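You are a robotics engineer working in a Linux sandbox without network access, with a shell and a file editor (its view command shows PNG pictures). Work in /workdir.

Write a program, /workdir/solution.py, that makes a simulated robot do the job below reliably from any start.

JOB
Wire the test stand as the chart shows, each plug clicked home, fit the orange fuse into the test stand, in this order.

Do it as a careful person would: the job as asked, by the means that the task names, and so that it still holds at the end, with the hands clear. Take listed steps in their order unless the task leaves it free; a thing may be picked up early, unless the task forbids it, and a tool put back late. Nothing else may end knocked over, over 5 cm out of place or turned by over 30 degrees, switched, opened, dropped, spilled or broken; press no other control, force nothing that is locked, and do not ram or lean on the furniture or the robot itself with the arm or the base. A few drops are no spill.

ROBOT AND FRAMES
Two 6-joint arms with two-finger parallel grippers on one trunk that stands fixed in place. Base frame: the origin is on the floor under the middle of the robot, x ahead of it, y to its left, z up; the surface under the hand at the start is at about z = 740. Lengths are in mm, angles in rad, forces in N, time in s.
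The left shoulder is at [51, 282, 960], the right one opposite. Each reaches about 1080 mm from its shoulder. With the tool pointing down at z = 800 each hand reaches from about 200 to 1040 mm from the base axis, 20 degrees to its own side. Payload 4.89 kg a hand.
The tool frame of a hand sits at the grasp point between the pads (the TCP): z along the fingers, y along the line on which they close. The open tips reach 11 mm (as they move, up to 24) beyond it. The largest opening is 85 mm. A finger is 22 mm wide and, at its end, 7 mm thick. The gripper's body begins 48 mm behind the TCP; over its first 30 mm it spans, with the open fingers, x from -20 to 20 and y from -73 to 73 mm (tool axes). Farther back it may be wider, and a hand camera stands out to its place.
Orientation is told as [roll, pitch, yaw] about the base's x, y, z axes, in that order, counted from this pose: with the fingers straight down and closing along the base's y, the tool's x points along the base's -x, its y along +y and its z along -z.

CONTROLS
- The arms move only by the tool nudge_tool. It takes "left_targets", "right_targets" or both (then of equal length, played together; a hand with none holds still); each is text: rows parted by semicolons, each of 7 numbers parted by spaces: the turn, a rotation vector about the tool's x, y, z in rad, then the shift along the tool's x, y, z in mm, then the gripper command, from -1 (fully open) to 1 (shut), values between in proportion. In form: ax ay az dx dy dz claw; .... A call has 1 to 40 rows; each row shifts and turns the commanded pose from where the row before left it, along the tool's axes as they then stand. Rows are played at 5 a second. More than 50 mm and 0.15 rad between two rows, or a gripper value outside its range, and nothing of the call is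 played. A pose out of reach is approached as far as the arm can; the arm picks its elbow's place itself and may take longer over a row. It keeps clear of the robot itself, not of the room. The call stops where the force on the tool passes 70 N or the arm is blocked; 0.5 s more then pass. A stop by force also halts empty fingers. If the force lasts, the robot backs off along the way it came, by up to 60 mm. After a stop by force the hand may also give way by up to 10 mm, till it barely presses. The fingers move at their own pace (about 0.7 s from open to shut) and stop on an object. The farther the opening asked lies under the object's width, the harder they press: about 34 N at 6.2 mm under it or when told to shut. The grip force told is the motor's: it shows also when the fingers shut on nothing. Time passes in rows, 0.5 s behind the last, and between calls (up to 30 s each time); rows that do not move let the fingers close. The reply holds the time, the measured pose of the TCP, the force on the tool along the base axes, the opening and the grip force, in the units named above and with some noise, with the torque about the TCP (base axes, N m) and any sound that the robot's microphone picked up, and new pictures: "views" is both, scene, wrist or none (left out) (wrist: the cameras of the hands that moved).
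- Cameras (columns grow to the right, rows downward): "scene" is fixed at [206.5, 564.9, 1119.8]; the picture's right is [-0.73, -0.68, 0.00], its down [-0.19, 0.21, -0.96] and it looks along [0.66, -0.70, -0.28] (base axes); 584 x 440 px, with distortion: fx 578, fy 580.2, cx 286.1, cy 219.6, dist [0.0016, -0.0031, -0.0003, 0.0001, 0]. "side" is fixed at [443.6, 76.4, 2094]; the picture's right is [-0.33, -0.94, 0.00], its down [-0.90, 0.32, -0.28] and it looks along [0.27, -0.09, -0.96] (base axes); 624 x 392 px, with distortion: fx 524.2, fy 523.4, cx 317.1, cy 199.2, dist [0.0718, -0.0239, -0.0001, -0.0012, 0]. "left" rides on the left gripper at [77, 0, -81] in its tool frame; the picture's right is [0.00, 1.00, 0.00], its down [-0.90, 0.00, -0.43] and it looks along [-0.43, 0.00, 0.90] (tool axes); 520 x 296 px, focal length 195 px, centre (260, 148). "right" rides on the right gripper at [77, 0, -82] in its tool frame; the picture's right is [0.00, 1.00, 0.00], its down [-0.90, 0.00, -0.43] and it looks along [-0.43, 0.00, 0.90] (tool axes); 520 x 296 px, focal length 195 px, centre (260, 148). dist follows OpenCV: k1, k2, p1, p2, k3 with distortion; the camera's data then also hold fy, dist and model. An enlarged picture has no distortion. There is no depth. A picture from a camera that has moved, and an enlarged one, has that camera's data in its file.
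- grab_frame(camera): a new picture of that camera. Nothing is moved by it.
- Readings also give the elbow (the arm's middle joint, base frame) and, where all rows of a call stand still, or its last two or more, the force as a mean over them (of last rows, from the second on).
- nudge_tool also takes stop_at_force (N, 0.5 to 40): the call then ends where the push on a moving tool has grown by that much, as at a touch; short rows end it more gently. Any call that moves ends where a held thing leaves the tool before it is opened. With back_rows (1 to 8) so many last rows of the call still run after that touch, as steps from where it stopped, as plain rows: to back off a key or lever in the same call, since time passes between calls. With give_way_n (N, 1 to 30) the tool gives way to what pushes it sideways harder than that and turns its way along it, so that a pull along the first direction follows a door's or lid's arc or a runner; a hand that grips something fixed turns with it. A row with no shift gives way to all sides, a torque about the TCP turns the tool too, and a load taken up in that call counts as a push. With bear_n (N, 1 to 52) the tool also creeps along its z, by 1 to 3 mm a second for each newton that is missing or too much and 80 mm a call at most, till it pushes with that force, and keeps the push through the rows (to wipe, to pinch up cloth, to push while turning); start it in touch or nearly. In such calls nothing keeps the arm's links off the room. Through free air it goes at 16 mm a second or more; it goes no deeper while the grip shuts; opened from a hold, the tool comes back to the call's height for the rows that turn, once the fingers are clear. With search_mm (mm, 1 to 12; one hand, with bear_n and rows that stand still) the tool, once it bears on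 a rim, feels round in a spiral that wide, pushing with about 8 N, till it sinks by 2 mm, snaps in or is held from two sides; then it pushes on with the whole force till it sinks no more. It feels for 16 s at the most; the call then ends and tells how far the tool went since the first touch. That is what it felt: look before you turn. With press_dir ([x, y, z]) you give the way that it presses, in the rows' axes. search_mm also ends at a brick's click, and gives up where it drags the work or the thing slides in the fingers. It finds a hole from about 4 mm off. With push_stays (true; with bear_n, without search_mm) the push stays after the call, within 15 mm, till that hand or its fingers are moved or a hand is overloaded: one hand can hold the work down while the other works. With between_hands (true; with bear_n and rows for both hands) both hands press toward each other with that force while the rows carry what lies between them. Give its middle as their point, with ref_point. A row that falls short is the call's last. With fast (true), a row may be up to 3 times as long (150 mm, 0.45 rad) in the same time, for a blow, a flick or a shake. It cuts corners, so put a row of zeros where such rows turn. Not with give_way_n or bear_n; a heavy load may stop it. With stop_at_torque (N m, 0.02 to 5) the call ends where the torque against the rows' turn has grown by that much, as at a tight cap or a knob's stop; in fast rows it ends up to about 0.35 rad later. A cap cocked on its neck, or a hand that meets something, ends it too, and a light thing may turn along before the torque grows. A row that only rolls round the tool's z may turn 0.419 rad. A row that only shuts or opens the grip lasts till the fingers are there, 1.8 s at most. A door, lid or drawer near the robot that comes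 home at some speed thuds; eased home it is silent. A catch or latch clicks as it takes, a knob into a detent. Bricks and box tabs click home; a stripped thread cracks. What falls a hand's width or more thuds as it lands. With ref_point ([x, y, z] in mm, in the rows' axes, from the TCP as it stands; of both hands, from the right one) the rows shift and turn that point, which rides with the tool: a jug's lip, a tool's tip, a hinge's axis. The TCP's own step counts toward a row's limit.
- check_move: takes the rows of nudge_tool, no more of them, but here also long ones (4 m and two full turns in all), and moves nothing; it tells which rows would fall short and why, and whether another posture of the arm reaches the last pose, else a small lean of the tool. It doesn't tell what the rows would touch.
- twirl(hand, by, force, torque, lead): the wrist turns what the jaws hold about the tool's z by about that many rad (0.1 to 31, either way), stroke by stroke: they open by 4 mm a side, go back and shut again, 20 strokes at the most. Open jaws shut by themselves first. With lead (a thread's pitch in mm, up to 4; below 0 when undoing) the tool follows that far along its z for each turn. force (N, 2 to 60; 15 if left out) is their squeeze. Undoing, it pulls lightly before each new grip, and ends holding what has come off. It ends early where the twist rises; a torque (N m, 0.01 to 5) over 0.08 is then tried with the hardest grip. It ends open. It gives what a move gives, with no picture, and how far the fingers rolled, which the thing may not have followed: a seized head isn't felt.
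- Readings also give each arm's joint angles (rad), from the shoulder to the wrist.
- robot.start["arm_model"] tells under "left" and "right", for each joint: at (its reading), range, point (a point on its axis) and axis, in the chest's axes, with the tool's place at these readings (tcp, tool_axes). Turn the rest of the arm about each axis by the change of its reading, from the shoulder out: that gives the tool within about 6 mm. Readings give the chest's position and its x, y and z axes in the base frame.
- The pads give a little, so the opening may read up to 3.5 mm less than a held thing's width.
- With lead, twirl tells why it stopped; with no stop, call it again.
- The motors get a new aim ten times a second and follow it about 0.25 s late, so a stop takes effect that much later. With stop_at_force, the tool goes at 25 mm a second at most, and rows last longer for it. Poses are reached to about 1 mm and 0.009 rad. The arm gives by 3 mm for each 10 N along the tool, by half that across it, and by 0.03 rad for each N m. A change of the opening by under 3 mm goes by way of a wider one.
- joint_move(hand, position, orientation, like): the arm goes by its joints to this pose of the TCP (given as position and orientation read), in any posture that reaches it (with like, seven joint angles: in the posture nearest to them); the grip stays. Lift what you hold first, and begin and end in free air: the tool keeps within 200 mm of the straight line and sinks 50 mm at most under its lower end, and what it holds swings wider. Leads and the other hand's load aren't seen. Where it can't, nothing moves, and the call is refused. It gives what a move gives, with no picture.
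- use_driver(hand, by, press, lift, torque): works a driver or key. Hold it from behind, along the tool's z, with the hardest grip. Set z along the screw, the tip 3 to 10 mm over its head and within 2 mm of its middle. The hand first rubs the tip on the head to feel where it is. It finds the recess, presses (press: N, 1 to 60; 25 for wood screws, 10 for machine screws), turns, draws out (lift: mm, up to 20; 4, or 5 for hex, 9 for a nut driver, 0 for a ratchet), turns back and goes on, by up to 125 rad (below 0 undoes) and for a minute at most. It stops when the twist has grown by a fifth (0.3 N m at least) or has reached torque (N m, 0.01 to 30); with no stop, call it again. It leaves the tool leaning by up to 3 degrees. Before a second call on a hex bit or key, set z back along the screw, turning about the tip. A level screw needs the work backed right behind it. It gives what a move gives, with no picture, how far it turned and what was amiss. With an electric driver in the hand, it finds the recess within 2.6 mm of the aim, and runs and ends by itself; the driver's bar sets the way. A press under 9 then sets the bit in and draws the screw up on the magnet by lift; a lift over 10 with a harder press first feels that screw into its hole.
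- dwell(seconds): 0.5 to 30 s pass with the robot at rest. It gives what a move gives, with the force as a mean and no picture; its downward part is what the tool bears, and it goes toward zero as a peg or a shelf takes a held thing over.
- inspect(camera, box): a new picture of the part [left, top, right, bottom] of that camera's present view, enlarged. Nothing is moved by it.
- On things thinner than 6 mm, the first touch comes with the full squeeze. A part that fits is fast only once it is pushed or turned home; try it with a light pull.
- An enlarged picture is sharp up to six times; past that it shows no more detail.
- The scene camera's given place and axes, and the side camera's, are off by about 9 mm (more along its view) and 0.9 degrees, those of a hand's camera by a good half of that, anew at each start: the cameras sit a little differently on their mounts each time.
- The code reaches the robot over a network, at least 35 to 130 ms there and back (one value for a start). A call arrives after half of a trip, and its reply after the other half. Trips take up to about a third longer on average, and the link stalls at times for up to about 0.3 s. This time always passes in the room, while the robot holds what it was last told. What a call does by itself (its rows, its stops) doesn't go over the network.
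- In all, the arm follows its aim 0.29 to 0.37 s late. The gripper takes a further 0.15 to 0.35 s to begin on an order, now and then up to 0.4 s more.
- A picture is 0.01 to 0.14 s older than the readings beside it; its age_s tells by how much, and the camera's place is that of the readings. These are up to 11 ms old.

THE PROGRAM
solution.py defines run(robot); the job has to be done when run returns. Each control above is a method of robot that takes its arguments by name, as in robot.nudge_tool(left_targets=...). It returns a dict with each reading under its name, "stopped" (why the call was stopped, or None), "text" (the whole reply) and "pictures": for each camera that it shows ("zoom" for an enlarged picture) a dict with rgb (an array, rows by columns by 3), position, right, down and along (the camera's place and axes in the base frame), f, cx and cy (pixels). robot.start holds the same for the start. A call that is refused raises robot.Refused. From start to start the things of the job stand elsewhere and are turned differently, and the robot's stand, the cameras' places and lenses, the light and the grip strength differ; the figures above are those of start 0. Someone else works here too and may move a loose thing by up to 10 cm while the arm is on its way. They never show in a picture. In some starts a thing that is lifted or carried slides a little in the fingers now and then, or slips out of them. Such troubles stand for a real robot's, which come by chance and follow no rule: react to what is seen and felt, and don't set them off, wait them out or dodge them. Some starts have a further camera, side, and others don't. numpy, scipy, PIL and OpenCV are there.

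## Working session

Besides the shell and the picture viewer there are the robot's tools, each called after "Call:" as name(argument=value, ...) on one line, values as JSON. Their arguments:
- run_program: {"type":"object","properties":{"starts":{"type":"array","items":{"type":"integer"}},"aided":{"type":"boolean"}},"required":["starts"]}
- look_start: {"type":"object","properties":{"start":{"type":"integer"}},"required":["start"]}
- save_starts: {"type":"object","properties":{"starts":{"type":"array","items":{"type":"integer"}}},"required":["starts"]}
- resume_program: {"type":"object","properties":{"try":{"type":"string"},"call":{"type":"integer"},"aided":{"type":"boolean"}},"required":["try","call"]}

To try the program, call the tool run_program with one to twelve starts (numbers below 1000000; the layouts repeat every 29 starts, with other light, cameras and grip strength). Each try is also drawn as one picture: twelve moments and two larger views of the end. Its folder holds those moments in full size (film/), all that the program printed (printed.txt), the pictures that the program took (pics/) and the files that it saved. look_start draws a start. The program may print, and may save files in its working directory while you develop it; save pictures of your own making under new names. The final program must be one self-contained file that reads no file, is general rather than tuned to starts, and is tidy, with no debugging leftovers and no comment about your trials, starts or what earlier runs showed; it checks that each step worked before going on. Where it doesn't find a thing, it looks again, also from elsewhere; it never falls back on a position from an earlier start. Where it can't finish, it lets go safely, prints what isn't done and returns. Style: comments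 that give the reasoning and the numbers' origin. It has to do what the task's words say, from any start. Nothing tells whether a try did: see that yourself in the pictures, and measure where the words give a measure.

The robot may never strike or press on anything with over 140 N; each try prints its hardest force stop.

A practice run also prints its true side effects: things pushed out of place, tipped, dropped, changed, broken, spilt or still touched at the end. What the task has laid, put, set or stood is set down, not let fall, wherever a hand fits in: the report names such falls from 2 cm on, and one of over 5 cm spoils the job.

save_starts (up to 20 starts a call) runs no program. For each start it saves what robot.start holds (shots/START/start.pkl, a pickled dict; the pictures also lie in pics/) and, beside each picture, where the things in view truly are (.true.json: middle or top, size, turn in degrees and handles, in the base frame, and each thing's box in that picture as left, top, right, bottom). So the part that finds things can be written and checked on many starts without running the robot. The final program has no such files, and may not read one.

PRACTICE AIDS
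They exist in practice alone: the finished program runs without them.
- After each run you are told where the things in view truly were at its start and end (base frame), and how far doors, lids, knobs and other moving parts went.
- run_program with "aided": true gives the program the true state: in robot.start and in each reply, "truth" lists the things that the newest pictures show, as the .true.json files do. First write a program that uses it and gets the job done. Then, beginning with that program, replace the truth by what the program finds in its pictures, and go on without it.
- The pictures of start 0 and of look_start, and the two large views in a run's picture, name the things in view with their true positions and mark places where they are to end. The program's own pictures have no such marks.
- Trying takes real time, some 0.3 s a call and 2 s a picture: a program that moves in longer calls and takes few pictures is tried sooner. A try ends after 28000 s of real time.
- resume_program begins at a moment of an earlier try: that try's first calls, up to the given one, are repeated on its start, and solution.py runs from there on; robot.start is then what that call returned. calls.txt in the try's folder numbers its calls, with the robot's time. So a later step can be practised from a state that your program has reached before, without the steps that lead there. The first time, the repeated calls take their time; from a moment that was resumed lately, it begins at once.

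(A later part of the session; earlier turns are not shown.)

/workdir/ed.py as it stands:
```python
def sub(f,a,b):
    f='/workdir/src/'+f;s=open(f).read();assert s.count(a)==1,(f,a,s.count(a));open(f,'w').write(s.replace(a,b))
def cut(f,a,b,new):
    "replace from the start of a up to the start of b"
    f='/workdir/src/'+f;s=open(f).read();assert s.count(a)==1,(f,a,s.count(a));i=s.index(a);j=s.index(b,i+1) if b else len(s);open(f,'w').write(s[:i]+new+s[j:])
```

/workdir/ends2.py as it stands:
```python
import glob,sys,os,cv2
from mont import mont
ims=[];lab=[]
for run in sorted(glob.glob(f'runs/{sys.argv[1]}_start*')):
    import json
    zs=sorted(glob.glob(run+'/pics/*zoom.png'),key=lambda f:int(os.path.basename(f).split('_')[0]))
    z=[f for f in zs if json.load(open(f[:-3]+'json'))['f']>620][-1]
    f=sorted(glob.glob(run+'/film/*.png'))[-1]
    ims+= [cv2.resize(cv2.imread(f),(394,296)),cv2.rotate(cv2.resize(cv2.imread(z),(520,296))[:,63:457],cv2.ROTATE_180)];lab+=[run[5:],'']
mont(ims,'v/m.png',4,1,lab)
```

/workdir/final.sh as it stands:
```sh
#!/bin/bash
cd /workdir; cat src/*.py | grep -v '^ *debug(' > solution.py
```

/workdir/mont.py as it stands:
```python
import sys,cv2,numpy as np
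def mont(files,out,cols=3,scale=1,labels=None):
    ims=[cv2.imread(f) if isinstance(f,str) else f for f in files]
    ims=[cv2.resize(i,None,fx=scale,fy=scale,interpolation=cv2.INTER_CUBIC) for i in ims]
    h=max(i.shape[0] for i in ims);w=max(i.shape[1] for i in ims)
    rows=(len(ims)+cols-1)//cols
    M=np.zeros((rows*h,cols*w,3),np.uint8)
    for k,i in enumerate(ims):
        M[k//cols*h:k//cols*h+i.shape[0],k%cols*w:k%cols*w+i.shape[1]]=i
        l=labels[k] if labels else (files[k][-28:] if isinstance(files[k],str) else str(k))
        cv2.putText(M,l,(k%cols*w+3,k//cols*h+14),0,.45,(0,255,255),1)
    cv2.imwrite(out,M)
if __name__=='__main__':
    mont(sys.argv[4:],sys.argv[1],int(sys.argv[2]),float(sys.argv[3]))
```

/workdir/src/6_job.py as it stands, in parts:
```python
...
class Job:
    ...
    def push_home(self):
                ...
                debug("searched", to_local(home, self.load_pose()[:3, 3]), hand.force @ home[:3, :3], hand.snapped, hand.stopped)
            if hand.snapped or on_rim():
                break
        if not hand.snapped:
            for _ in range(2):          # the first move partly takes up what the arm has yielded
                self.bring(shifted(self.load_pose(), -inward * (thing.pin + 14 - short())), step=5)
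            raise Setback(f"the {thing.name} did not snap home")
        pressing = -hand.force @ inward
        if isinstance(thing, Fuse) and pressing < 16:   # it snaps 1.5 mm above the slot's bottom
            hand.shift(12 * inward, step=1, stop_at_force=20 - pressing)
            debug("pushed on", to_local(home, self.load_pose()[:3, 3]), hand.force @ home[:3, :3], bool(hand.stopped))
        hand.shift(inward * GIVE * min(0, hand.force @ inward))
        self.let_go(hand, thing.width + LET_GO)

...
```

Call:
run_program(starts=[101,18,26,121,47,55,76,84], aided=true)

```text
start 101: the program ran to its end; ended at 157 s after 78 calls; force stops 0; side effects: none; picture: runs/042_start101/film.png
truly, at the start (base frame, mm): red patch lead middle [717.0, -145.0, 743.0]; red patch plug middle [727.0, -36.0, 746.0], turned 160.0 degrees; red patch plug middle [766.0, -47.0, 746.0], turned -11.0 degrees; blue patch lead middle [779.0, 210.0, 743.0]; blue patch plug middle [774.0, 321.0, 746.0], turned -2.0 degrees; blue patch plug middle [813.0, 316.0, 746.0], turned 170.0 degrees; yellow patch lead middle [757.0, -364.0, 743.0]; yellow patch plug middle [729.0, -259.0, 746.0], turned 166.0 degrees; yellow patch plug middle [769.0, -256.0, 746.0], turned 176.0 degrees; test stand middle [908.0, -96.0, 790.0], turned -93.0 degrees; orange fuse middle [632.0, 290.0, 745.0], turned -73.0 degrees
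truly, at the end (base frame, mm): red patch lead middle [717.0, -145.0, 743.0]; red patch plug middle [727.0, -36.0, 746.0], turned 160.0 degrees; red patch plug middle [766.0, -47.0, 746.0], turned -11.0 degrees; blue patch lead middle [779.0, 210.0, 743.0]; blue patch plug middle [774.0, 321.0, 746.0], turned -2.0 degrees; blue patch plug middle [813.0, 316.0, 746.0], turned 170.0 degrees; yellow patch lead middle [757.0, -364.0, 743.0]; yellow patch plug middle [729.0, -259.0, 746.0], turned 166.0 degrees; yellow patch plug middle [769.0, -256.0, 746.0], turned 176.0 degrees; test stand middle [908.0, -96.0, 790.0], turned -93.0 degrees
real 204 cpu 5

start 18: the program ran to its end; ended at 164 s after 79 calls; force stops 0; side effects: none; picture: runs/042_start18/film.png
truly, at the start (base frame, mm): red patch lead middle [723.0, -132.0, 743.0]; red patch plug middle [755.0, -27.0, 746.0], turned -25.0 degrees; red patch plug middle [770.0, -41.0, 746.0], turned 165.0 degrees; blue patch lead middle [803.0, 28.0, 745.0]; blue patch plug middle [753.0, 128.0, 746.0], turned -164.0 degrees; blue patch plug middle [791.0, 138.0, 746.0], turned -164.0 degrees; yellow patch lead middle [711.0, -421.0, 743.0]; yellow patch plug middle [741.0, -316.0, 746.0], turned 131.0 degrees; yellow patch plug middle [777.0, -334.0, 746.0], turned 146.0 degrees; test stand middle [910.0, -173.0, 790.0], turned -91.0 degrees; orange fuse middle [702.0, 144.0, 745.0], turned -153.0 degrees
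truly, at the end (base frame, mm): red patch lead middle [723.0, -132.0, 743.0]; red patch plug middle [755.0, -27.0, 746.0], turned -25.0 degrees; red patch plug middle [770.0, -41.0, 746.0], turned 165.0 degrees; blue patch lead middle [803.0, 28.0, 745.0]; blue patch plug middle [753.0, 128.0, 746.0], turned -164.0 degrees; blue patch plug middle [791.0, 138.0, 746.0], turned -164.0 degrees; yellow patch lead middle [711.0, -421.0, 743.0]; yellow patch plug middle [741.0, -316.0, 746.0], turned 131.0 degrees; yellow patch plug middle [777.0, -334.0, 746.0], turned 146.0 degrees; test stand middle [910.0, -173.0, 790.0], turned -91.0 degrees
real 243 cpu 5

start 26: the program ran to its end; ended at 298 s after 145 calls; force stops 0; side effects: none; picture: runs/042_start26/film.png
truly, at the start (base frame, mm): red patch lead middle [790.0, -185.0, 743.0]; red patch plug middle [726.0, -97.0, 746.0], turned 27.0 degrees; red patch plug middle [762.0, -79.0, 746.0], turned -157.0 degrees; blue patch lead middle [777.0, 155.0, 743.0]; blue patch plug middle [712.0, 244.0, 746.0], turned -155.0 degrees; blue patch plug middle [747.0, 262.0, 746.0], turned -152.0 degrees; yellow patch lead middle [796.0, -394.0, 743.0]; yellow patch plug middle [742.0, -300.0, 746.0], turned 20.0 degrees; yellow patch plug middle [780.0, -287.0, 746.0], turned -162.0 degrees; test stand middle [900.0, -55.0, 790.0], turned -86.0 degrees
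truly, at the end (base frame, mm): red patch lead middle [790.0, -185.0, 743.0]; red patch plug middle [726.0, -97.0, 746.0], turned 27.0 degrees; red patch plug middle [762.0, -79.0, 746.0], turned -157.0 degrees; blue patch lead middle [777.0, 155.0, 743.0]; blue patch plug middle [712.0, 244.0, 746.0], turned -155.0 degrees; blue patch plug middle [747.0, 262.0, 746.0], turned -152.0 degrees; yellow patch lead middle [796.0, -394.0, 743.0]; yellow patch plug middle [742.0, -300.0, 746.0], turned 20.0 degrees; yellow patch plug middle [780.0, -287.0, 746.0], turned -162.0 degrees; test stand middle [900.0, -55.0, 790.0], turned -86.0 degrees
real 391 cpu 9

start 121: the program ran to its end; ended at 154 s after 78 calls; force stops 0; side effects: none; picture: runs/042_start121/film.png
truly, at the start (base frame, mm): red patch lead middle [696.0, -30.0, 743.0]; red patch plug middle [720.0, 77.0, 746.0], turned 153.0 degrees; red patch plug middle [756.0, 61.0, 746.0], turned -18.0 degrees; blue patch lead middle [730.0, 246.0, 743.0]; blue patch plug middle [776.0, 346.0, 746.0], turned -30.0 degrees; blue patch plug middle [809.0, 323.0, 746.0], turned 143.0 degrees; yellow patch lead middle [781.0, -284.0, 743.0]; yellow patch plug middle [747.0, -181.0, 746.0], turned 165.0 degrees; yellow patch plug middle [786.0, -176.0, 746.0], turned 180.0 degrees; test stand middle [904.0, 8.0, 790.0], turned -95.0 degrees
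truly, at the end (base frame, mm): red patch lead middle [696.0, -30.0, 743.0]; red patch plug middle [720.0, 77.0, 746.0], turned 153.0 degrees; red patch plug middle [756.0, 61.0, 746.0], turned -18.0 degrees; blue patch lead middle [730.0, 246.0, 743.0]; blue patch plug middle [776.0, 346.0, 746.0], turned -30.0 degrees; blue patch plug middle [809.0, 323.0, 746.0], turned 143.0 degrees; yellow patch lead middle [781.0, -284.0, 743.0]; yellow patch plug middle [747.0, -181.0, 746.0], turned 165.0 degrees; yellow patch plug middle [786.0, -176.0, 746.0], turned 180.0 degrees; test stand middle [904.0, 8.0, 790.0], turned -95.0 degrees
real 213 cpu 5

start 47: the program ran to its end; ended at 145 s after 78 calls; force stops 0; side effects: none; picture: runs/042_start47/film.png
truly, at the start (base frame, mm): red patch lead middle [723.0, -132.0, 743.0]; red patch plug middle [755.0, -27.0, 746.0], turned -25.0 degrees; red patch plug middle [770.0, -41.0, 746.0], turned 165.0 degrees; blue patch lead middle [803.0, 28.0, 745.0]; blue patch plug middle [753.0, 128.0, 746.0], turned -164.0 degrees; blue patch plug middle [791.0, 138.0, 746.0], turned -164.0 degrees; yellow patch lead middle [711.0, -421.0, 743.0]; yellow patch plug middle [741.0, -316.0, 746.0], turned 131.0 degrees; yellow patch plug middle [777.0, -334.0, 746.0], turned 146.0 degrees; test stand middle [910.0, -173.0, 790.0], turned -91.0 degrees; orange fuse middle [702.0, 144.0, 745.0], turned -153.0 degrees
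truly, at the end (base frame, mm): red patch lead middle [723.0, -132.0, 743.0]; red patch plug middle [755.0, -27.0, 746.0], turned -25.0 degrees; red patch plug middle [770.0, -41.0, 746.0], turned 165.0 degrees; blue patch lead middle [803.0, 28.0, 745.0]; blue patch plug middle [753.0, 128.0, 746.0], turned -164.0 degrees; blue patch plug middle [791.0, 138.0, 746.0], turned -164.0 degrees; yellow patch lead middle [711.0, -421.0, 743.0]; yellow patch plug middle [741.0, -316.0, 746.0], turned 131.0 degrees; yellow patch plug middle [777.0, -334.0, 746.0], turned 146.0 degrees; test stand middle [910.0, -173.0, 790.0], turned -91.0 degrees
real 194 cpu 5

start 55: the program ran to its end; ended at 152 s after 76 calls; force stops 0; side effects: none; picture: runs/042_start55/film.png
truly, at the start (base frame, mm): red patch lead middle [790.0, -185.0, 743.0]; red patch plug middle [726.0, -97.0, 746.0], turned 27.0 degrees; red patch plug middle [762.0, -79.0, 746.0], turned -157.0 degrees; blue patch lead middle [777.0, 155.0, 743.0]; blue patch plug middle [712.0, 244.0, 746.0], turned -155.0 degrees; blue patch plug middle [747.0, 262.0, 746.0], turned -152.0 degrees; yellow patch lead middle [796.0, -394.0, 743.0]; yellow patch plug middle [742.0, -300.0, 746.0], turned 20.0 degrees; yellow patch plug middle [780.0, -287.0, 746.0], turned -162.0 degrees; test stand middle [900.0, -55.0, 790.0], turned -86.0 degrees
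truly, at the end (base frame, mm): red patch lead middle [790.0, -185.0, 743.0]; red patch plug middle [726.0, -97.0, 746.0], turned 27.0 degrees; red patch plug middle [762.0, -79.0, 746.0], turned -157.0 degrees; blue patch lead middle [777.0, 155.0, 743.0]; blue patch plug middle [712.0, 244.0, 746.0], turned -155.0 degrees; blue patch plug middle [747.0, 262.0, 746.0], turned -152.0 degrees; yellow patch lead middle [796.0, -394.0, 743.0]; yellow patch plug middle [742.0, -300.0, 746.0], turned 20.0 degrees; yellow patch plug middle [780.0, -287.0, 746.0], turned -162.0 degrees; test stand middle [900.0, -55.0, 790.0], turned -86.0 degrees
real 199 cpu 5

start 76: the program ran to its end; ended at 149 s after 78 calls; force stops 0; side effects: none; picture: runs/042_start76/film.png
truly, at the start (base frame, mm): red patch lead middle [723.0, -132.0, 743.0]; red patch plug middle [755.0, -27.0, 746.0], turned -25.0 degrees; red patch plug middle [770.0, -41.0, 746.0], turned 165.0 degrees; blue patch lead middle [803.0, 28.0, 745.0]; blue patch plug middle [753.0, 128.0, 746.0], turned -164.0 degrees; blue patch plug middle [791.0, 138.0, 746.0], turned -164.0 degrees; yellow patch lead middle [711.0, -421.0, 743.0]; yellow patch plug middle [741.0, -316.0, 746.0], turned 131.0 degrees; yellow patch plug middle [777.0, -334.0, 746.0], turned 146.0 degrees; test stand middle [910.0, -173.0, 790.0], turned -91.0 degrees; orange fuse middle [702.0, 144.0, 745.0], turned -153.0 degrees
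truly, at the end (base frame, mm): red patch lead middle [723.0, -132.0, 743.0]; red patch plug middle [755.0, -27.0, 746.0], turned -25.0 degrees; red patch plug middle [770.0, -41.0, 746.0], turned 165.0 degrees; blue patch lead middle [803.0, 28.0, 745.0]; blue patch plug middle [753.0, 128.0, 746.0], turned -164.0 degrees; blue patch plug middle [791.0, 138.0, 746.0], turned -164.0 degrees; yellow patch lead middle [711.0, -421.0, 743.0]; yellow patch plug middle [741.0, -316.0, 746.0], turned 131.0 degrees; yellow patch plug middle [777.0, -334.0, 746.0], turned 146.0 degrees; test stand middle [910.0, -173.0, 790.0], turned -91.0 degrees
real 194 cpu 5

start 84: the program ran to its end; ended at 150 s after 77 calls; force stops 0; side effects: none; picture: runs/042_start84/film.png
truly, at the start (base frame, mm): red patch lead middle [790.0, -185.0, 743.0]; red patch plug middle [726.0, -97.0, 746.0], turned 27.0 degrees; red patch plug middle [762.0, -79.0, 746.0], turned -157.0 degrees; blue patch lead middle [777.0, 155.0, 743.0]; blue patch plug middle [712.0, 244.0, 746.0], turned -155.0 degrees; blue patch plug middle [747.0, 262.0, 746.0], turned -152.0 degrees; yellow patch lead middle [796.0, -394.0, 743.0]; yellow patch plug middle [742.0, -300.0, 746.0], turned 20.0 degrees; yellow patch plug middle [780.0, -287.0, 746.0], turned -162.0 degrees; test stand middle [900.0, -55.0, 790.0], turned -86.0 degrees; orange fuse middle [835.0, 378.0, 745.0], turned -145.0 degrees; fuse board middle [945.0, 250.0, 748.0], turned -99.0 degrees
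truly, at the end (base frame, mm): red patch lead middle [790.0, -185.0, 743.0]; red patch plug middle [726.0, -97.0, 746.0], turned 27.0 degrees; red patch plug middle [762.0, -79.0, 746.0], turned -157.0 degrees; blue patch lead middle [777.0, 155.0, 743.0]; blue patch plug middle [712.0, 244.0, 746.0], turned -155.0 degrees; blue patch plug middle [747.0, 262.0, 746.0], turned -152.0 degrees; yellow patch lead middle [796.0, -394.0, 743.0]; yellow patch plug middle [742.0, -300.0, 746.0], turned 20.0 degrees; yellow patch plug middle [780.0, -287.0, 746.0], turned -162.0 degrees; test stand middle [900.0, -55.0, 790.0], turned -86.0 degrees
real 198 cpu 5
```

```bash
cd /workdir && for d in runs/042_start*; do echo == $d; grep -E '^(gap|pushed|searched|SETBACK)' $d/debug.txt | cut -c1-100; done
```

```text
== runs/042_start101
pushed [-3.94 -1.06 -0.92] [-1.2  -1.01 -3.55] False
pushed [-0.84 -1.08 -0.28] [-11.3    0.73  -2.85] True
pushed on [ 2.76 -0.58 -0.11] [-3.2  -0.44 -0.68] True
gap orange fuse [-0.43  0.24  0.  ] 1.0 [-0.4 -1.   1.1]
== runs/042_start121
pushed [-2.98  0.29  1.35] [-13.7   -0.55   1.66] False
pushed [0.11 0.14 1.35] [-23.6    2.74   2.46] True
gap orange fuse [-0.64 -0.28  0.  ] 1.0 [1.  0.7 1. ]
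== runs/042_start18
pushed [-6.94  0.02  1.42] [-2.3  -2.55  1.97] False
searched [-3.6  -0.96 -2.6 ] [-7.6   0.56 -1.42] False False
pushed [-1.56 -0.91 -2.1 ] [-17.6   -0.9    3.63] True
gap orange fuse [-1.21 -0.25 -0.  ] 1.0 [ 0.7 -0.7  0.5]
== runs/042_start26
SETBACK the orange fuse slipped out of the fingers
pushed [-9.39  0.49 -0.53] [-2.7   0.18 -0.99] False
searched [-2.41 -3.71 -3.75] [-1.9  -0.67  0.95] False stopped in row 1 (left hand): it sank and bea
pushed [-2.03 -3.12 -4.19] [-14.3   -1.82   1.47] False
pushed [ 1.49 -2.78 -2.07] [-25.1   -1.08   6.34] False
SETBACK the orange fuse did not snap home
pushed [-3.97  0.16  0.1 ] [-12.7    1.36  -0.8 ] False
pushed [2.24 0.14 0.5 ] [-19.1   -1.24   0.51] True
gap orange fuse [-0.55 -0.05  0.  ] 1.0 [-1.1  0.1 -0.1]
== runs/042_start47
pushed [-3.05  0.2  -0.5 ] [-11.    -0.88   0.62] False
pushed [ 0.9   0.49 -0.37] [-20.1  -0.    0. ] True
gap orange fuse [-0.28  0.06  0.  ] 1.0 [-0.5  0.4  0.7]
== runs/042_start55
pushed [-4.01  0.53  0.48] [-12.3   -0.51   0.06] False
pushed [-0.4   0.55  0.72] [-22.8   -2.47   3.42] True
gap orange fuse [-0.56 -0.05  0.  ] 1.0 [0.3 1.  1.1]
== runs/042_start76
pushed [-3.3   0.11  0.08] [-10.8   -1.27   1.14] False
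pushed [ 0.61 -0.08  0.08] [-17.9   -0.66   1.42] True
gap orange fuse [-0.03  0.28  0.  ] 1.0 [-1.  -0.4 -0.2]
== runs/042_start84
pushed [-4.18 -0.04  0.01] [-13.7   -1.67   0.88] False
pushed [-0.37  0.62 -0.15] [-22.8   -1.     4.04] True
gap orange fuse [0.08 0.27 0.  ] 1.0 [-0.2  0.1  0.9]
```

```bash
cd /workdir && python3 - <<'E'
from ed import *
sub('6_job.py',"pressing < 16:","pressing < 20:")
sub('6_job.py',"stop_at_force=20 - pressing","stop_at_force=24 - pressing")
E
./final.sh && python3 -m py_compile solution.py && awk 'length>100' solution.py; grep -n -E 'debug|truth|open\(' solution.py; diff old/final_038.py solution.py; cp solution.py old/final_043.py; mkdir -p old/src_043; cp src/*.py old/src_043/; md5sum solution.py
```

```text
1354a1355,1357
>         pressing = -hand.force @ inward
>         if isinstance(thing, Fuse) and pressing < 20:   # it snaps 1.5 mm above the slot's bottom
>             hand.shift(12 * inward, step=1, stop_at_force=24 - pressing)
a8f8bedea683aefb081e4533546a68c2  solution.py
```

Call:
run_program(starts=[223,224,225,226,227,228,229,230,231,232,233,234])

```text
start 223: the program ran to its end; ended at 683 s after 328 calls; force stops 0; side effects: none; picture: runs/043_start223/film.png
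truly, at the start (base frame, mm): red patch lead middle [704.0, -211.0, 743.0]; red patch plug middle [746.0, -111.0, 746.0], turned 142.0 degrees; red patch plug middle [780.0, -133.0, 746.0], turned -29.0 degrees; blue patch lead middle [712.0, 125.0, 743.0]; blue patch plug middle [737.0, 233.0, 746.0], turned -18.0 degrees; blue patch plug middle [774.0, 217.0, 746.0], turned 155.0 degrees; yellow patch lead middle [743.0, -432.0, 743.0]; yellow patch plug middle [722.0, -325.0, 746.0], turned 158.0 degrees; yellow patch plug middle [762.0, -325.0, 746.0], turned 173.0 degrees; test stand middle [893.0, -82.0, 790.0], turned -86.0 degrees
truly, at the end (base frame, mm): red patch lead middle [713.0, -9.0, 762.0]; red patch plug middle [808.0, 73.0, 782.0], turned -77.0 degrees; red patch plug middle [818.0, -80.0, 782.0], turned 91.0 degrees; blue patch lead middle [714.0, -80.0, 769.0]; blue patch plug middle [823.0, -122.0, 782.0], turned -130.0 degrees; blue patch plug middle [817.0, -24.0, 782.0], turned 94.0 degrees; yellow patch lead middle [721.0, -198.0, 762.0]; yellow patch plug middle [823.0, -164.0, 782.0], turned -83.0 degrees; yellow patch plug middle [827.0, -224.0, 782.0], turned 92.0 degrees; test stand middle [893.0, -82.0, 790.0], turned -86.0 degrees

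start 224: the program ran to its end; ended at 641 s after 310 calls; force stops 0; side effects: none; picture: runs/043_start224/film.png
truly, at the start (base frame, mm): red patch lead middle [759.0, -122.0, 743.0]; red patch plug middle [762.0, -14.0, 746.0], turned 164.0 degrees; red patch plug middle [801.0, -22.0, 746.0], turned -7.0 degrees; blue patch lead middle [742.0, 183.0, 743.0]; blue patch plug middle [718.0, 291.0, 746.0], turned 8.0 degrees; blue patch plug middle [758.0, 293.0, 746.0], turned 180.0 degrees; yellow patch lead middle [764.0, -342.0, 743.0]; yellow patch plug middle [709.0, -249.0, 746.0], turned -179.0 degrees; yellow patch plug middle [747.0, -235.0, 746.0], turned -169.0 degrees; test stand middle [900.0, -29.0, 790.0], turned -89.0 degrees; orange fuse middle [646.0, 256.0, 745.0], turned 124.0 degrees; fuse board middle [918.0, 292.0, 748.0], turned -111.0 degrees
truly, at the end (base frame, mm): red patch lead middle [724.0, 54.0, 762.0]; red patch plug middle [824.0, 130.0, 782.0], turned 57.0 degrees; red patch plug middle [824.0, -23.0, 782.0], turned 88.0 degrees; blue patch lead middle [722.0, -18.0, 768.0]; blue patch plug middle [828.0, -66.0, 782.0], turned -112.0 degrees; blue patch plug middle [827.0, 32.0, 782.0], turned 91.0 degrees; yellow patch lead middle [722.0, -136.0, 763.0]; yellow patch plug middle [826.0, -108.0, 782.0], turned 85.0 degrees; yellow patch plug middle [827.0, -168.0, 782.0], turned 90.0 degrees; test stand middle [900.0, -29.0, 790.0], turned -89.0 degrees

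start 225: the program ran to its end; ended at 819 s after 377 calls; force stops 0; side effects: none; picture: runs/043_start225/film.png
truly, at the start (base frame, mm): red patch lead middle [735.0, -107.0, 743.0]; red patch plug middle [760.0, -1.0, 746.0], turned 152.0 degrees; red patch plug middle [796.0, -17.0, 746.0], turned -19.0 degrees; blue patch lead middle [718.0, 44.0, 743.0]; blue patch plug middle [714.0, 155.0, 746.0], turned 11.0 degrees; blue patch plug middle [754.0, 149.0, 746.0], turned 168.0 degrees; yellow patch lead middle [779.0, -361.0, 743.0]; yellow patch plug middle [707.0, -279.0, 746.0], turned -172.0 degrees; yellow patch plug middle [742.0, -259.0, 746.0], turned -157.0 degrees; test stand middle [910.0, -141.0, 790.0], turned -90.0 degrees; orange fuse middle [655.0, 257.0, 745.0], turned -142.0 degrees
truly, at the end (base frame, mm): red patch lead middle [736.0, -58.0, 760.0]; red patch plug middle [836.0, 19.0, 782.0], turned -67.0 degrees; red patch plug middle [836.0, -135.0, 782.0], turned 81.0 degrees; blue patch lead middle [732.0, -128.0, 767.0]; blue patch plug middle [838.0, -177.0, 782.0], turned -97.0 degrees; blue patch plug middle [838.0, -79.0, 782.0], turned 90.0 degrees; yellow patch lead middle [736.0, -243.0, 758.0]; yellow patch plug middle [835.0, -219.0, 781.0], turned -60.0 degrees; yellow patch plug middle [836.0, -279.0, 782.0], turned 82.0 degrees; test stand middle [910.0, -141.0, 790.0], turned -90.0 degrees
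Setback: the fingers did not close on the yellow plug alone.
Setback: the yellow plug had to be drawn off the stand first.

start 226: the program ran to its end; ended at 785 s after 360 calls; force stops 0; side effects: none; picture: runs/043_start226/film.png
truly, at the start (base frame, mm): red patch lead middle [780.0, -47.0, 743.0]; red patch plug middle [735.0, 52.0, 746.0], turned 14.0 degrees; red patch plug middle [774.0, 62.0, 747.0], turned -159.0 degrees; blue patch lead middle [778.0, 112.0, 743.0]; blue patch plug middle [735.0, 214.0, 746.0], turned -178.0 degrees; blue patch plug middle [774.0, 223.0, 746.0], turned -168.0 degrees; yellow patch lead middle [828.0, -353.0, 743.0]; yellow patch plug middle [750.0, -278.0, 746.0], turned 38.0 degrees; yellow patch plug middle [783.0, -255.0, 746.0], turned -146.0 degrees; test stand middle [904.0, -76.0, 790.0], turned -88.0 degrees
truly, at the end (base frame, mm): red patch lead middle [727.0, 7.0, 765.0]; red patch plug middle [829.0, -73.0, 782.0], turned 91.0 degrees; red patch plug middle [824.0, 81.0, 782.0], turned -91.0 degrees; blue patch lead middle [724.0, -72.0, 774.0]; blue patch plug middle [833.0, -114.0, 782.0], turned -91.0 degrees; blue patch plug middle [830.0, -17.0, 782.0], turned 94.0 degrees; yellow patch lead middle [729.0, -187.0, 762.0]; yellow patch plug middle [832.0, -157.0, 782.0], turned 65.0 degrees; yellow patch plug middle [834.0, -216.0, 782.0], turned 90.0 degrees; test stand middle [904.0, -76.0, 790.0], turned -88.0 degrees

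start 227: the program ran to its end; ended at 652 s after 312 calls; force stops 0; side effects: none; picture: runs/043_start227/film.png
truly, at the start (base frame, mm): red patch lead middle [769.0, -173.0, 743.0]; red patch plug middle [742.0, -68.0, 746.0], turned 179.0 degrees; red patch plug middle [782.0, -65.0, 746.0], turned 8.0 degrees; blue patch lead middle [804.0, 215.0, 743.0]; blue patch plug middle [734.0, 301.0, 746.0], turned 35.0 degrees; blue patch plug middle [769.0, 320.0, 746.0], turned -153.0 degrees; yellow patch lead middle [699.0, -366.0, 743.0]; yellow patch plug middle [709.0, -258.0, 746.0], turned 146.0 degrees; yellow patch plug middle [747.0, -269.0, 746.0], turned 155.0 degrees; test stand middle [915.0, -50.0, 790.0], turned -92.0 degrees; orange fuse middle [884.0, 359.0, 745.0], turned 36.0 degrees; fuse board middle [949.0, 269.0, 748.0], turned -84.0 degrees
truly, at the end (base frame, mm): red patch lead middle [743.0, 41.0, 761.0]; red patch plug middle [846.0, 113.0, 782.0], turned 31.0 degrees; red patch plug middle [841.0, -41.0, 782.0], turned 80.0 degrees; blue patch lead middle [738.0, -31.0, 768.0]; blue patch plug middle [842.0, -83.0, 782.0], turned 106.0 degrees; blue patch plug middle [846.0, 15.0, 782.0], turned 89.0 degrees; yellow patch lead middle [733.0, -149.0, 763.0]; yellow patch plug middle [838.0, -125.0, 782.0], turned -83.0 degrees; yellow patch plug middle [836.0, -185.0, 782.0], turned 86.0 degrees; test stand middle [915.0, -50.0, 790.0], turned -92.0 degrees

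start 228: the program ran to its end; ended at 730 s after 346 calls; force stops 0; side effects: none; picture: runs/043_start228/film.png
truly, at the start (base frame, mm): red patch lead middle [796.0, -49.0, 743.0]; red patch plug middle [731.0, 42.0, 746.0], turned 26.0 degrees; red patch plug middle [792.0, 62.0, 746.0], turned -166.0 degrees; blue patch lead middle [767.0, 140.0, 744.0]; blue patch plug middle [754.0, 252.0, 746.0], turned -1.0 degrees; blue patch plug middle [794.0, 249.0, 746.0], turned 176.0 degrees; yellow patch lead middle [765.0, -341.0, 743.0]; yellow patch plug middle [762.0, -233.0, 746.0], turned 149.0 degrees; yellow patch plug middle [801.0, -239.0, 746.0], turned 163.0 degrees; test stand middle [904.0, -82.0, 790.0], turned -89.0 degrees; orange fuse middle [814.0, 76.0, 745.0], turned -40.0 degrees; fuse board middle [875.0, 311.0, 748.0], turned -85.0 degrees
truly, at the end (base frame, mm): red patch lead middle [741.0, 0.0, 766.0]; red patch plug middle [829.0, -77.0, 782.0], turned 83.0 degrees; red patch plug middle [825.0, 76.0, 782.0], turned 36.0 degrees; blue patch lead middle [724.0, -74.0, 768.0]; blue patch plug middle [832.0, -120.0, 782.0], turned -107.0 degrees; blue patch plug middle [829.0, -22.0, 782.0], turned 92.0 degrees; yellow patch lead middle [728.0, -191.0, 762.0]; yellow patch plug middle [831.0, -162.0, 781.0], turned 2.0 degrees; yellow patch plug middle [833.0, -222.0, 782.0], turned 90.0 degrees; test stand middle [904.0, -82.0, 790.0], turned -88.0 degrees
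Setback: the orange fuse slipped out of the fingers.

start 229: the program ran to its end; ended at 621 s after 294 calls; force stops 0; side effects: none; picture: runs/043_start229/film.png
truly, at the start (base frame, mm): red patch lead middle [790.0, -185.0, 743.0]; red patch plug middle [726.0, -97.0, 746.0], turned 27.0 degrees; red patch plug middle [762.0, -79.0, 746.0], turned -157.0 degrees; blue patch lead middle [777.0, 155.0, 743.0]; blue patch plug middle [712.0, 244.0, 746.0], turned -155.0 degrees; blue patch plug middle [747.0, 262.0, 746.0], turned -152.0 degrees; yellow patch lead middle [796.0, -394.0, 743.0]; yellow patch plug middle [742.0, -300.0, 746.0], turned 20.0 degrees; yellow patch plug middle [780.0, -287.0, 746.0], turned -162.0 degrees; test stand middle [900.0, -55.0, 790.0], turned -86.0 degrees
truly, at the end (base frame, mm): red patch lead middle [720.0, 15.0, 762.0]; red patch plug middle [815.0, 99.0, 782.0], turned -67.0 degrees; red patch plug middle [826.0, -55.0, 782.0], turned 92.0 degrees; blue patch lead middle [722.0, -54.0, 770.0]; blue patch plug middle [831.0, -96.0, 782.0], turned 96.0 degrees; blue patch plug middle [824.0, 1.0, 782.0], turned 95.0 degrees; yellow patch lead middle [730.0, -174.0, 762.0]; yellow patch plug middle [832.0, -138.0, 782.0], turned -35.0 degrees; yellow patch plug middle [837.0, -198.0, 782.0], turned 91.0 degrees; test stand middle [901.0, -55.0, 790.0], turned -86.0 degrees

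start 230: the program ran to its end; ended at 827 s after 393 calls; force stops 0; side effects: none; picture: runs/043_start230/film.png
truly, at the start (base frame, mm): red patch lead middle [777.0, -212.0, 743.0]; red patch plug middle [740.0, -107.0, 746.0], turned -178.0 degrees; red patch plug middle [780.0, -104.0, 746.0], turned 20.0 degrees; blue patch lead middle [779.0, 117.0, 743.0]; blue patch plug middle [752.0, 224.0, 746.0], turned 5.0 degrees; blue patch plug middle [792.0, 226.0, 746.0], turned -178.0 degrees; yellow patch lead middle [713.0, -354.0, 743.0]; yellow patch plug middle [706.0, -245.0, 746.0], turned 3.0 degrees; yellow patch plug middle [745.0, -251.0, 746.0], turned -6.0 degrees; test stand middle [900.0, -31.0, 790.0], turned -94.0 degrees
truly, at the end (base frame, mm): red patch lead middle [733.0, 66.0, 762.0]; red patch plug middle [838.0, 134.0, 781.0], turned -49.0 degrees; red patch plug middle [827.0, -20.0, 782.0], turned 85.0 degrees; blue patch lead middle [724.0, -6.0, 767.0]; blue patch plug middle [826.0, -62.0, 782.0], turned -99.0 degrees; blue patch plug middle [833.0, 36.0, 782.0], turned 87.0 degrees; yellow patch lead middle [714.0, -123.0, 763.0]; yellow patch plug middle [820.0, -103.0, 782.0], turned -111.0 degrees; yellow patch plug middle [816.0, -163.0, 782.0], turned 85.0 degrees; test stand middle [900.0, -31.0, 790.0], turned -94.0 degrees
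Setback: the orange fuse slipped out of the fingers.

start 231: the program ran to its end; ended at 656 s after 308 calls; force stops 0; side effects: none; picture: runs/043_start231/film.png
truly, at the start (base frame, mm): red patch lead middle [742.0, -37.0, 743.0]; red patch plug middle [742.0, 72.0, 746.0], turned 165.0 degrees; red patch plug middle [782.0, 65.0, 746.0], turned -6.0 degrees; blue patch lead middle [769.0, 206.0, 743.0]; blue patch plug middle [715.0, 302.0, 746.0], turned 24.0 degrees; blue patch plug middle [753.0, 315.0, 746.0], turned -163.0 degrees; yellow patch lead middle [730.0, -333.0, 743.0]; yellow patch plug middle [710.0, -226.0, 746.0], turned 157.0 degrees; yellow patch plug middle [750.0, -226.0, 746.0], turned 172.0 degrees; test stand middle [885.0, 14.0, 790.0], turned -91.0 degrees; orange fuse middle [839.0, 403.0, 745.0], turned 81.0 degrees; fuse board middle [950.0, 324.0, 748.0], turned -87.0 degrees
truly, at the end (base frame, mm): red patch lead middle [711.0, 100.0, 761.0]; red patch plug middle [813.0, 175.0, 782.0], turned 16.0 degrees; red patch plug middle [810.0, 21.0, 781.0], turned 33.0 degrees; blue patch lead middle [708.0, 28.0, 767.0]; blue patch plug middle [813.0, -21.0, 782.0], turned -97.0 degrees; blue patch plug middle [814.0, 77.0, 782.0], turned 91.0 degrees; yellow patch lead middle [705.0, -90.0, 762.0]; yellow patch plug middle [810.0, -63.0, 781.0], turned -41.0 degrees; yellow patch plug middle [810.0, -123.0, 782.0], turned 88.0 degrees; test stand middle [885.0, 14.0, 790.0], turned -91.0 degrees

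start 232: the program ran to its end; ended at 772 s after 381 calls; force stops 0; side effects: none; picture: runs/043_start232/film.png
truly, at the start (base frame, mm): red patch lead middle [750.0, -165.0, 743.0]; red patch plug middle [764.0, -57.0, 746.0], turned 158.0 degrees; red patch plug middle [802.0, -69.0, 746.0], turned -13.0 degrees; blue patch lead middle [791.0, 89.0, 743.0]; blue patch plug middle [747.0, 190.0, 746.0], turned 18.0 degrees; blue patch plug middle [786.0, 199.0, 746.0], turned -169.0 degrees; yellow patch lead middle [817.0, -361.0, 743.0]; yellow patch plug middle [765.0, -266.0, 746.0], turned 180.0 degrees; yellow patch plug middle [803.0, -253.0, 746.0], turned -171.0 degrees; test stand middle [916.0, -76.0, 790.0], turned -90.0 degrees
truly, at the end (base frame, mm): red patch lead middle [741.0, 6.0, 762.0]; red patch plug middle [841.0, 84.0, 782.0], turned -82.0 degrees; red patch plug middle [842.0, -70.0, 782.0], turned 88.0 degrees; blue patch lead middle [737.0, -65.0, 768.0]; blue patch plug middle [844.0, -112.0, 782.0], turned -118.0 degrees; blue patch plug middle [843.0, -14.0, 782.0], turned 92.0 degrees; yellow patch lead middle [738.0, -182.0, 763.0]; yellow patch plug middle [842.0, -154.0, 782.0], turned 96.0 degrees; yellow patch plug middle [842.0, -214.0, 782.0], turned 89.0 degrees; test stand middle [916.0, -76.0, 790.0], turned -90.0 degrees
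Setback: the orange fuse slipped out of the fingers.
Setback: the orange fuse slipped out of the fingers.

start 233: the program ran to its end; ended at 727 s after 335 calls; force stops 0; side effects: none; picture: runs/043_start233/film.png
truly, at the start (base frame, mm): red patch lead middle [806.0, -51.0, 743.0]; red patch plug middle [760.0, 47.0, 746.0], turned -164.0 degrees; red patch plug middle [798.0, 59.0, 746.0], turned -161.0 degrees; blue patch lead middle [796.0, 168.0, 743.0]; blue patch plug middle [768.0, 275.0, 746.0], turned 6.0 degrees; blue patch plug middle [808.0, 278.0, 746.0], turned -177.0 degrees; yellow patch lead middle [796.0, -405.0, 743.0]; yellow patch plug middle [762.0, -301.0, 746.0], turned 166.0 degrees; yellow patch plug middle [801.0, -296.0, 746.0], turned 180.0 degrees; test stand middle [896.0, -35.0, 790.0], turned -91.0 degrees; orange fuse middle [859.0, 344.0, 745.0], turned 125.0 degrees; fuse board middle [957.0, 314.0, 748.0], turned -89.0 degrees
truly, at the end (base frame, mm): red patch lead middle [735.0, 57.0, 765.0]; red patch plug middle [821.0, -25.0, 782.0], turned 90.0 degrees; red patch plug middle [824.0, 128.0, 782.0], turned 86.0 degrees; blue patch lead middle [718.0, -16.0, 768.0]; blue patch plug middle [823.0, -68.0, 782.0], turned -95.0 degrees; blue patch plug middle [825.0, 30.0, 782.0], turned 90.0 degrees; yellow patch lead middle [715.0, -135.0, 763.0]; yellow patch plug middle [819.0, -110.0, 782.0], turned 110.0 degrees; yellow patch plug middle [819.0, -169.0, 782.0], turned 90.0 degrees; test stand middle [895.0, -33.0, 790.0], turned -91.0 degrees

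start 234: the program ran to its end; ended at 657 s after 313 calls; force stops 0; side effects: none; picture: runs/043_start234/film.png
truly, at the start (base frame, mm): red patch lead middle [718.0, -61.0, 743.0]; red patch plug middle [730.0, 47.0, 746.0], turned 159.0 degrees; red patch plug middle [768.0, 35.0, 746.0], turned -12.0 degrees; blue patch lead middle [762.0, 134.0, 743.0]; blue patch plug middle [731.0, 240.0, 746.0], turned 26.0 degrees; blue patch plug middle [771.0, 244.0, 746.0], turned -177.0 degrees; yellow patch lead middle [728.0, -356.0, 743.0]; yellow patch plug middle [718.0, -248.0, 746.0], turned 152.0 degrees; yellow patch plug middle [758.0, -252.0, 746.0], turned 166.0 degrees; test stand middle [903.0, -88.0, 790.0], turned -92.0 degrees; orange fuse middle [683.0, 205.0, 745.0], turned -78.0 degrees
truly, at the end (base frame, mm): red patch lead middle [731.0, 1.0, 762.0]; red patch plug middle [835.0, 75.0, 782.0], turned -89.0 degrees; red patch plug middle [829.0, -79.0, 782.0], turned -67.0 degrees; blue patch lead middle [725.0, -68.0, 769.0]; blue patch plug middle [829.0, -121.0, 782.0], turned 105.0 degrees; blue patch plug middle [833.0, -23.0, 782.0], turned 89.0 degrees; yellow patch lead middle [721.0, -187.0, 763.0]; yellow patch plug middle [826.0, -163.0, 782.0], turned 113.0 degrees; yellow patch plug middle [824.0, -223.0, 782.0], turned 82.0 degrees; test stand middle [903.0, -88.0, 790.0], turned -92.0 degrees
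```

```bash
cd /workdir; md5sum solution.py old/final_043.py runs/043_start234/solution.py; echo "board moved:"; python3 fb.py 043; echo "printed:"; grep -H . runs/043_start*/printed.txt; python3 ends2.py 043
```

```text
a8f8bedea683aefb081e4533546a68c2  solution.py
a8f8bedea683aefb081e4533546a68c2  old/final_043.py
a8f8bedea683aefb081e4533546a68c2  runs/043_start234/solution.py
board moved:
runs/043_start234 2 unseen
printed:
runs/043_start225/printed.txt:Setback: the fingers did not close on the yellow plug alone.
runs/043_start225/printed.txt:Setback: the yellow plug had to be drawn off the stand first.
runs/043_start228/printed.txt:Setback: the orange fuse slipped out of the fingers.
runs/043_start230/printed.txt:Setback: the orange fuse slipped out of the fingers.
runs/043_start232/printed.txt:Setback: the orange fuse slipped out of the fingers.
runs/043_start232/printed.txt:Setback: the orange fuse slipped out of the fingers.
```

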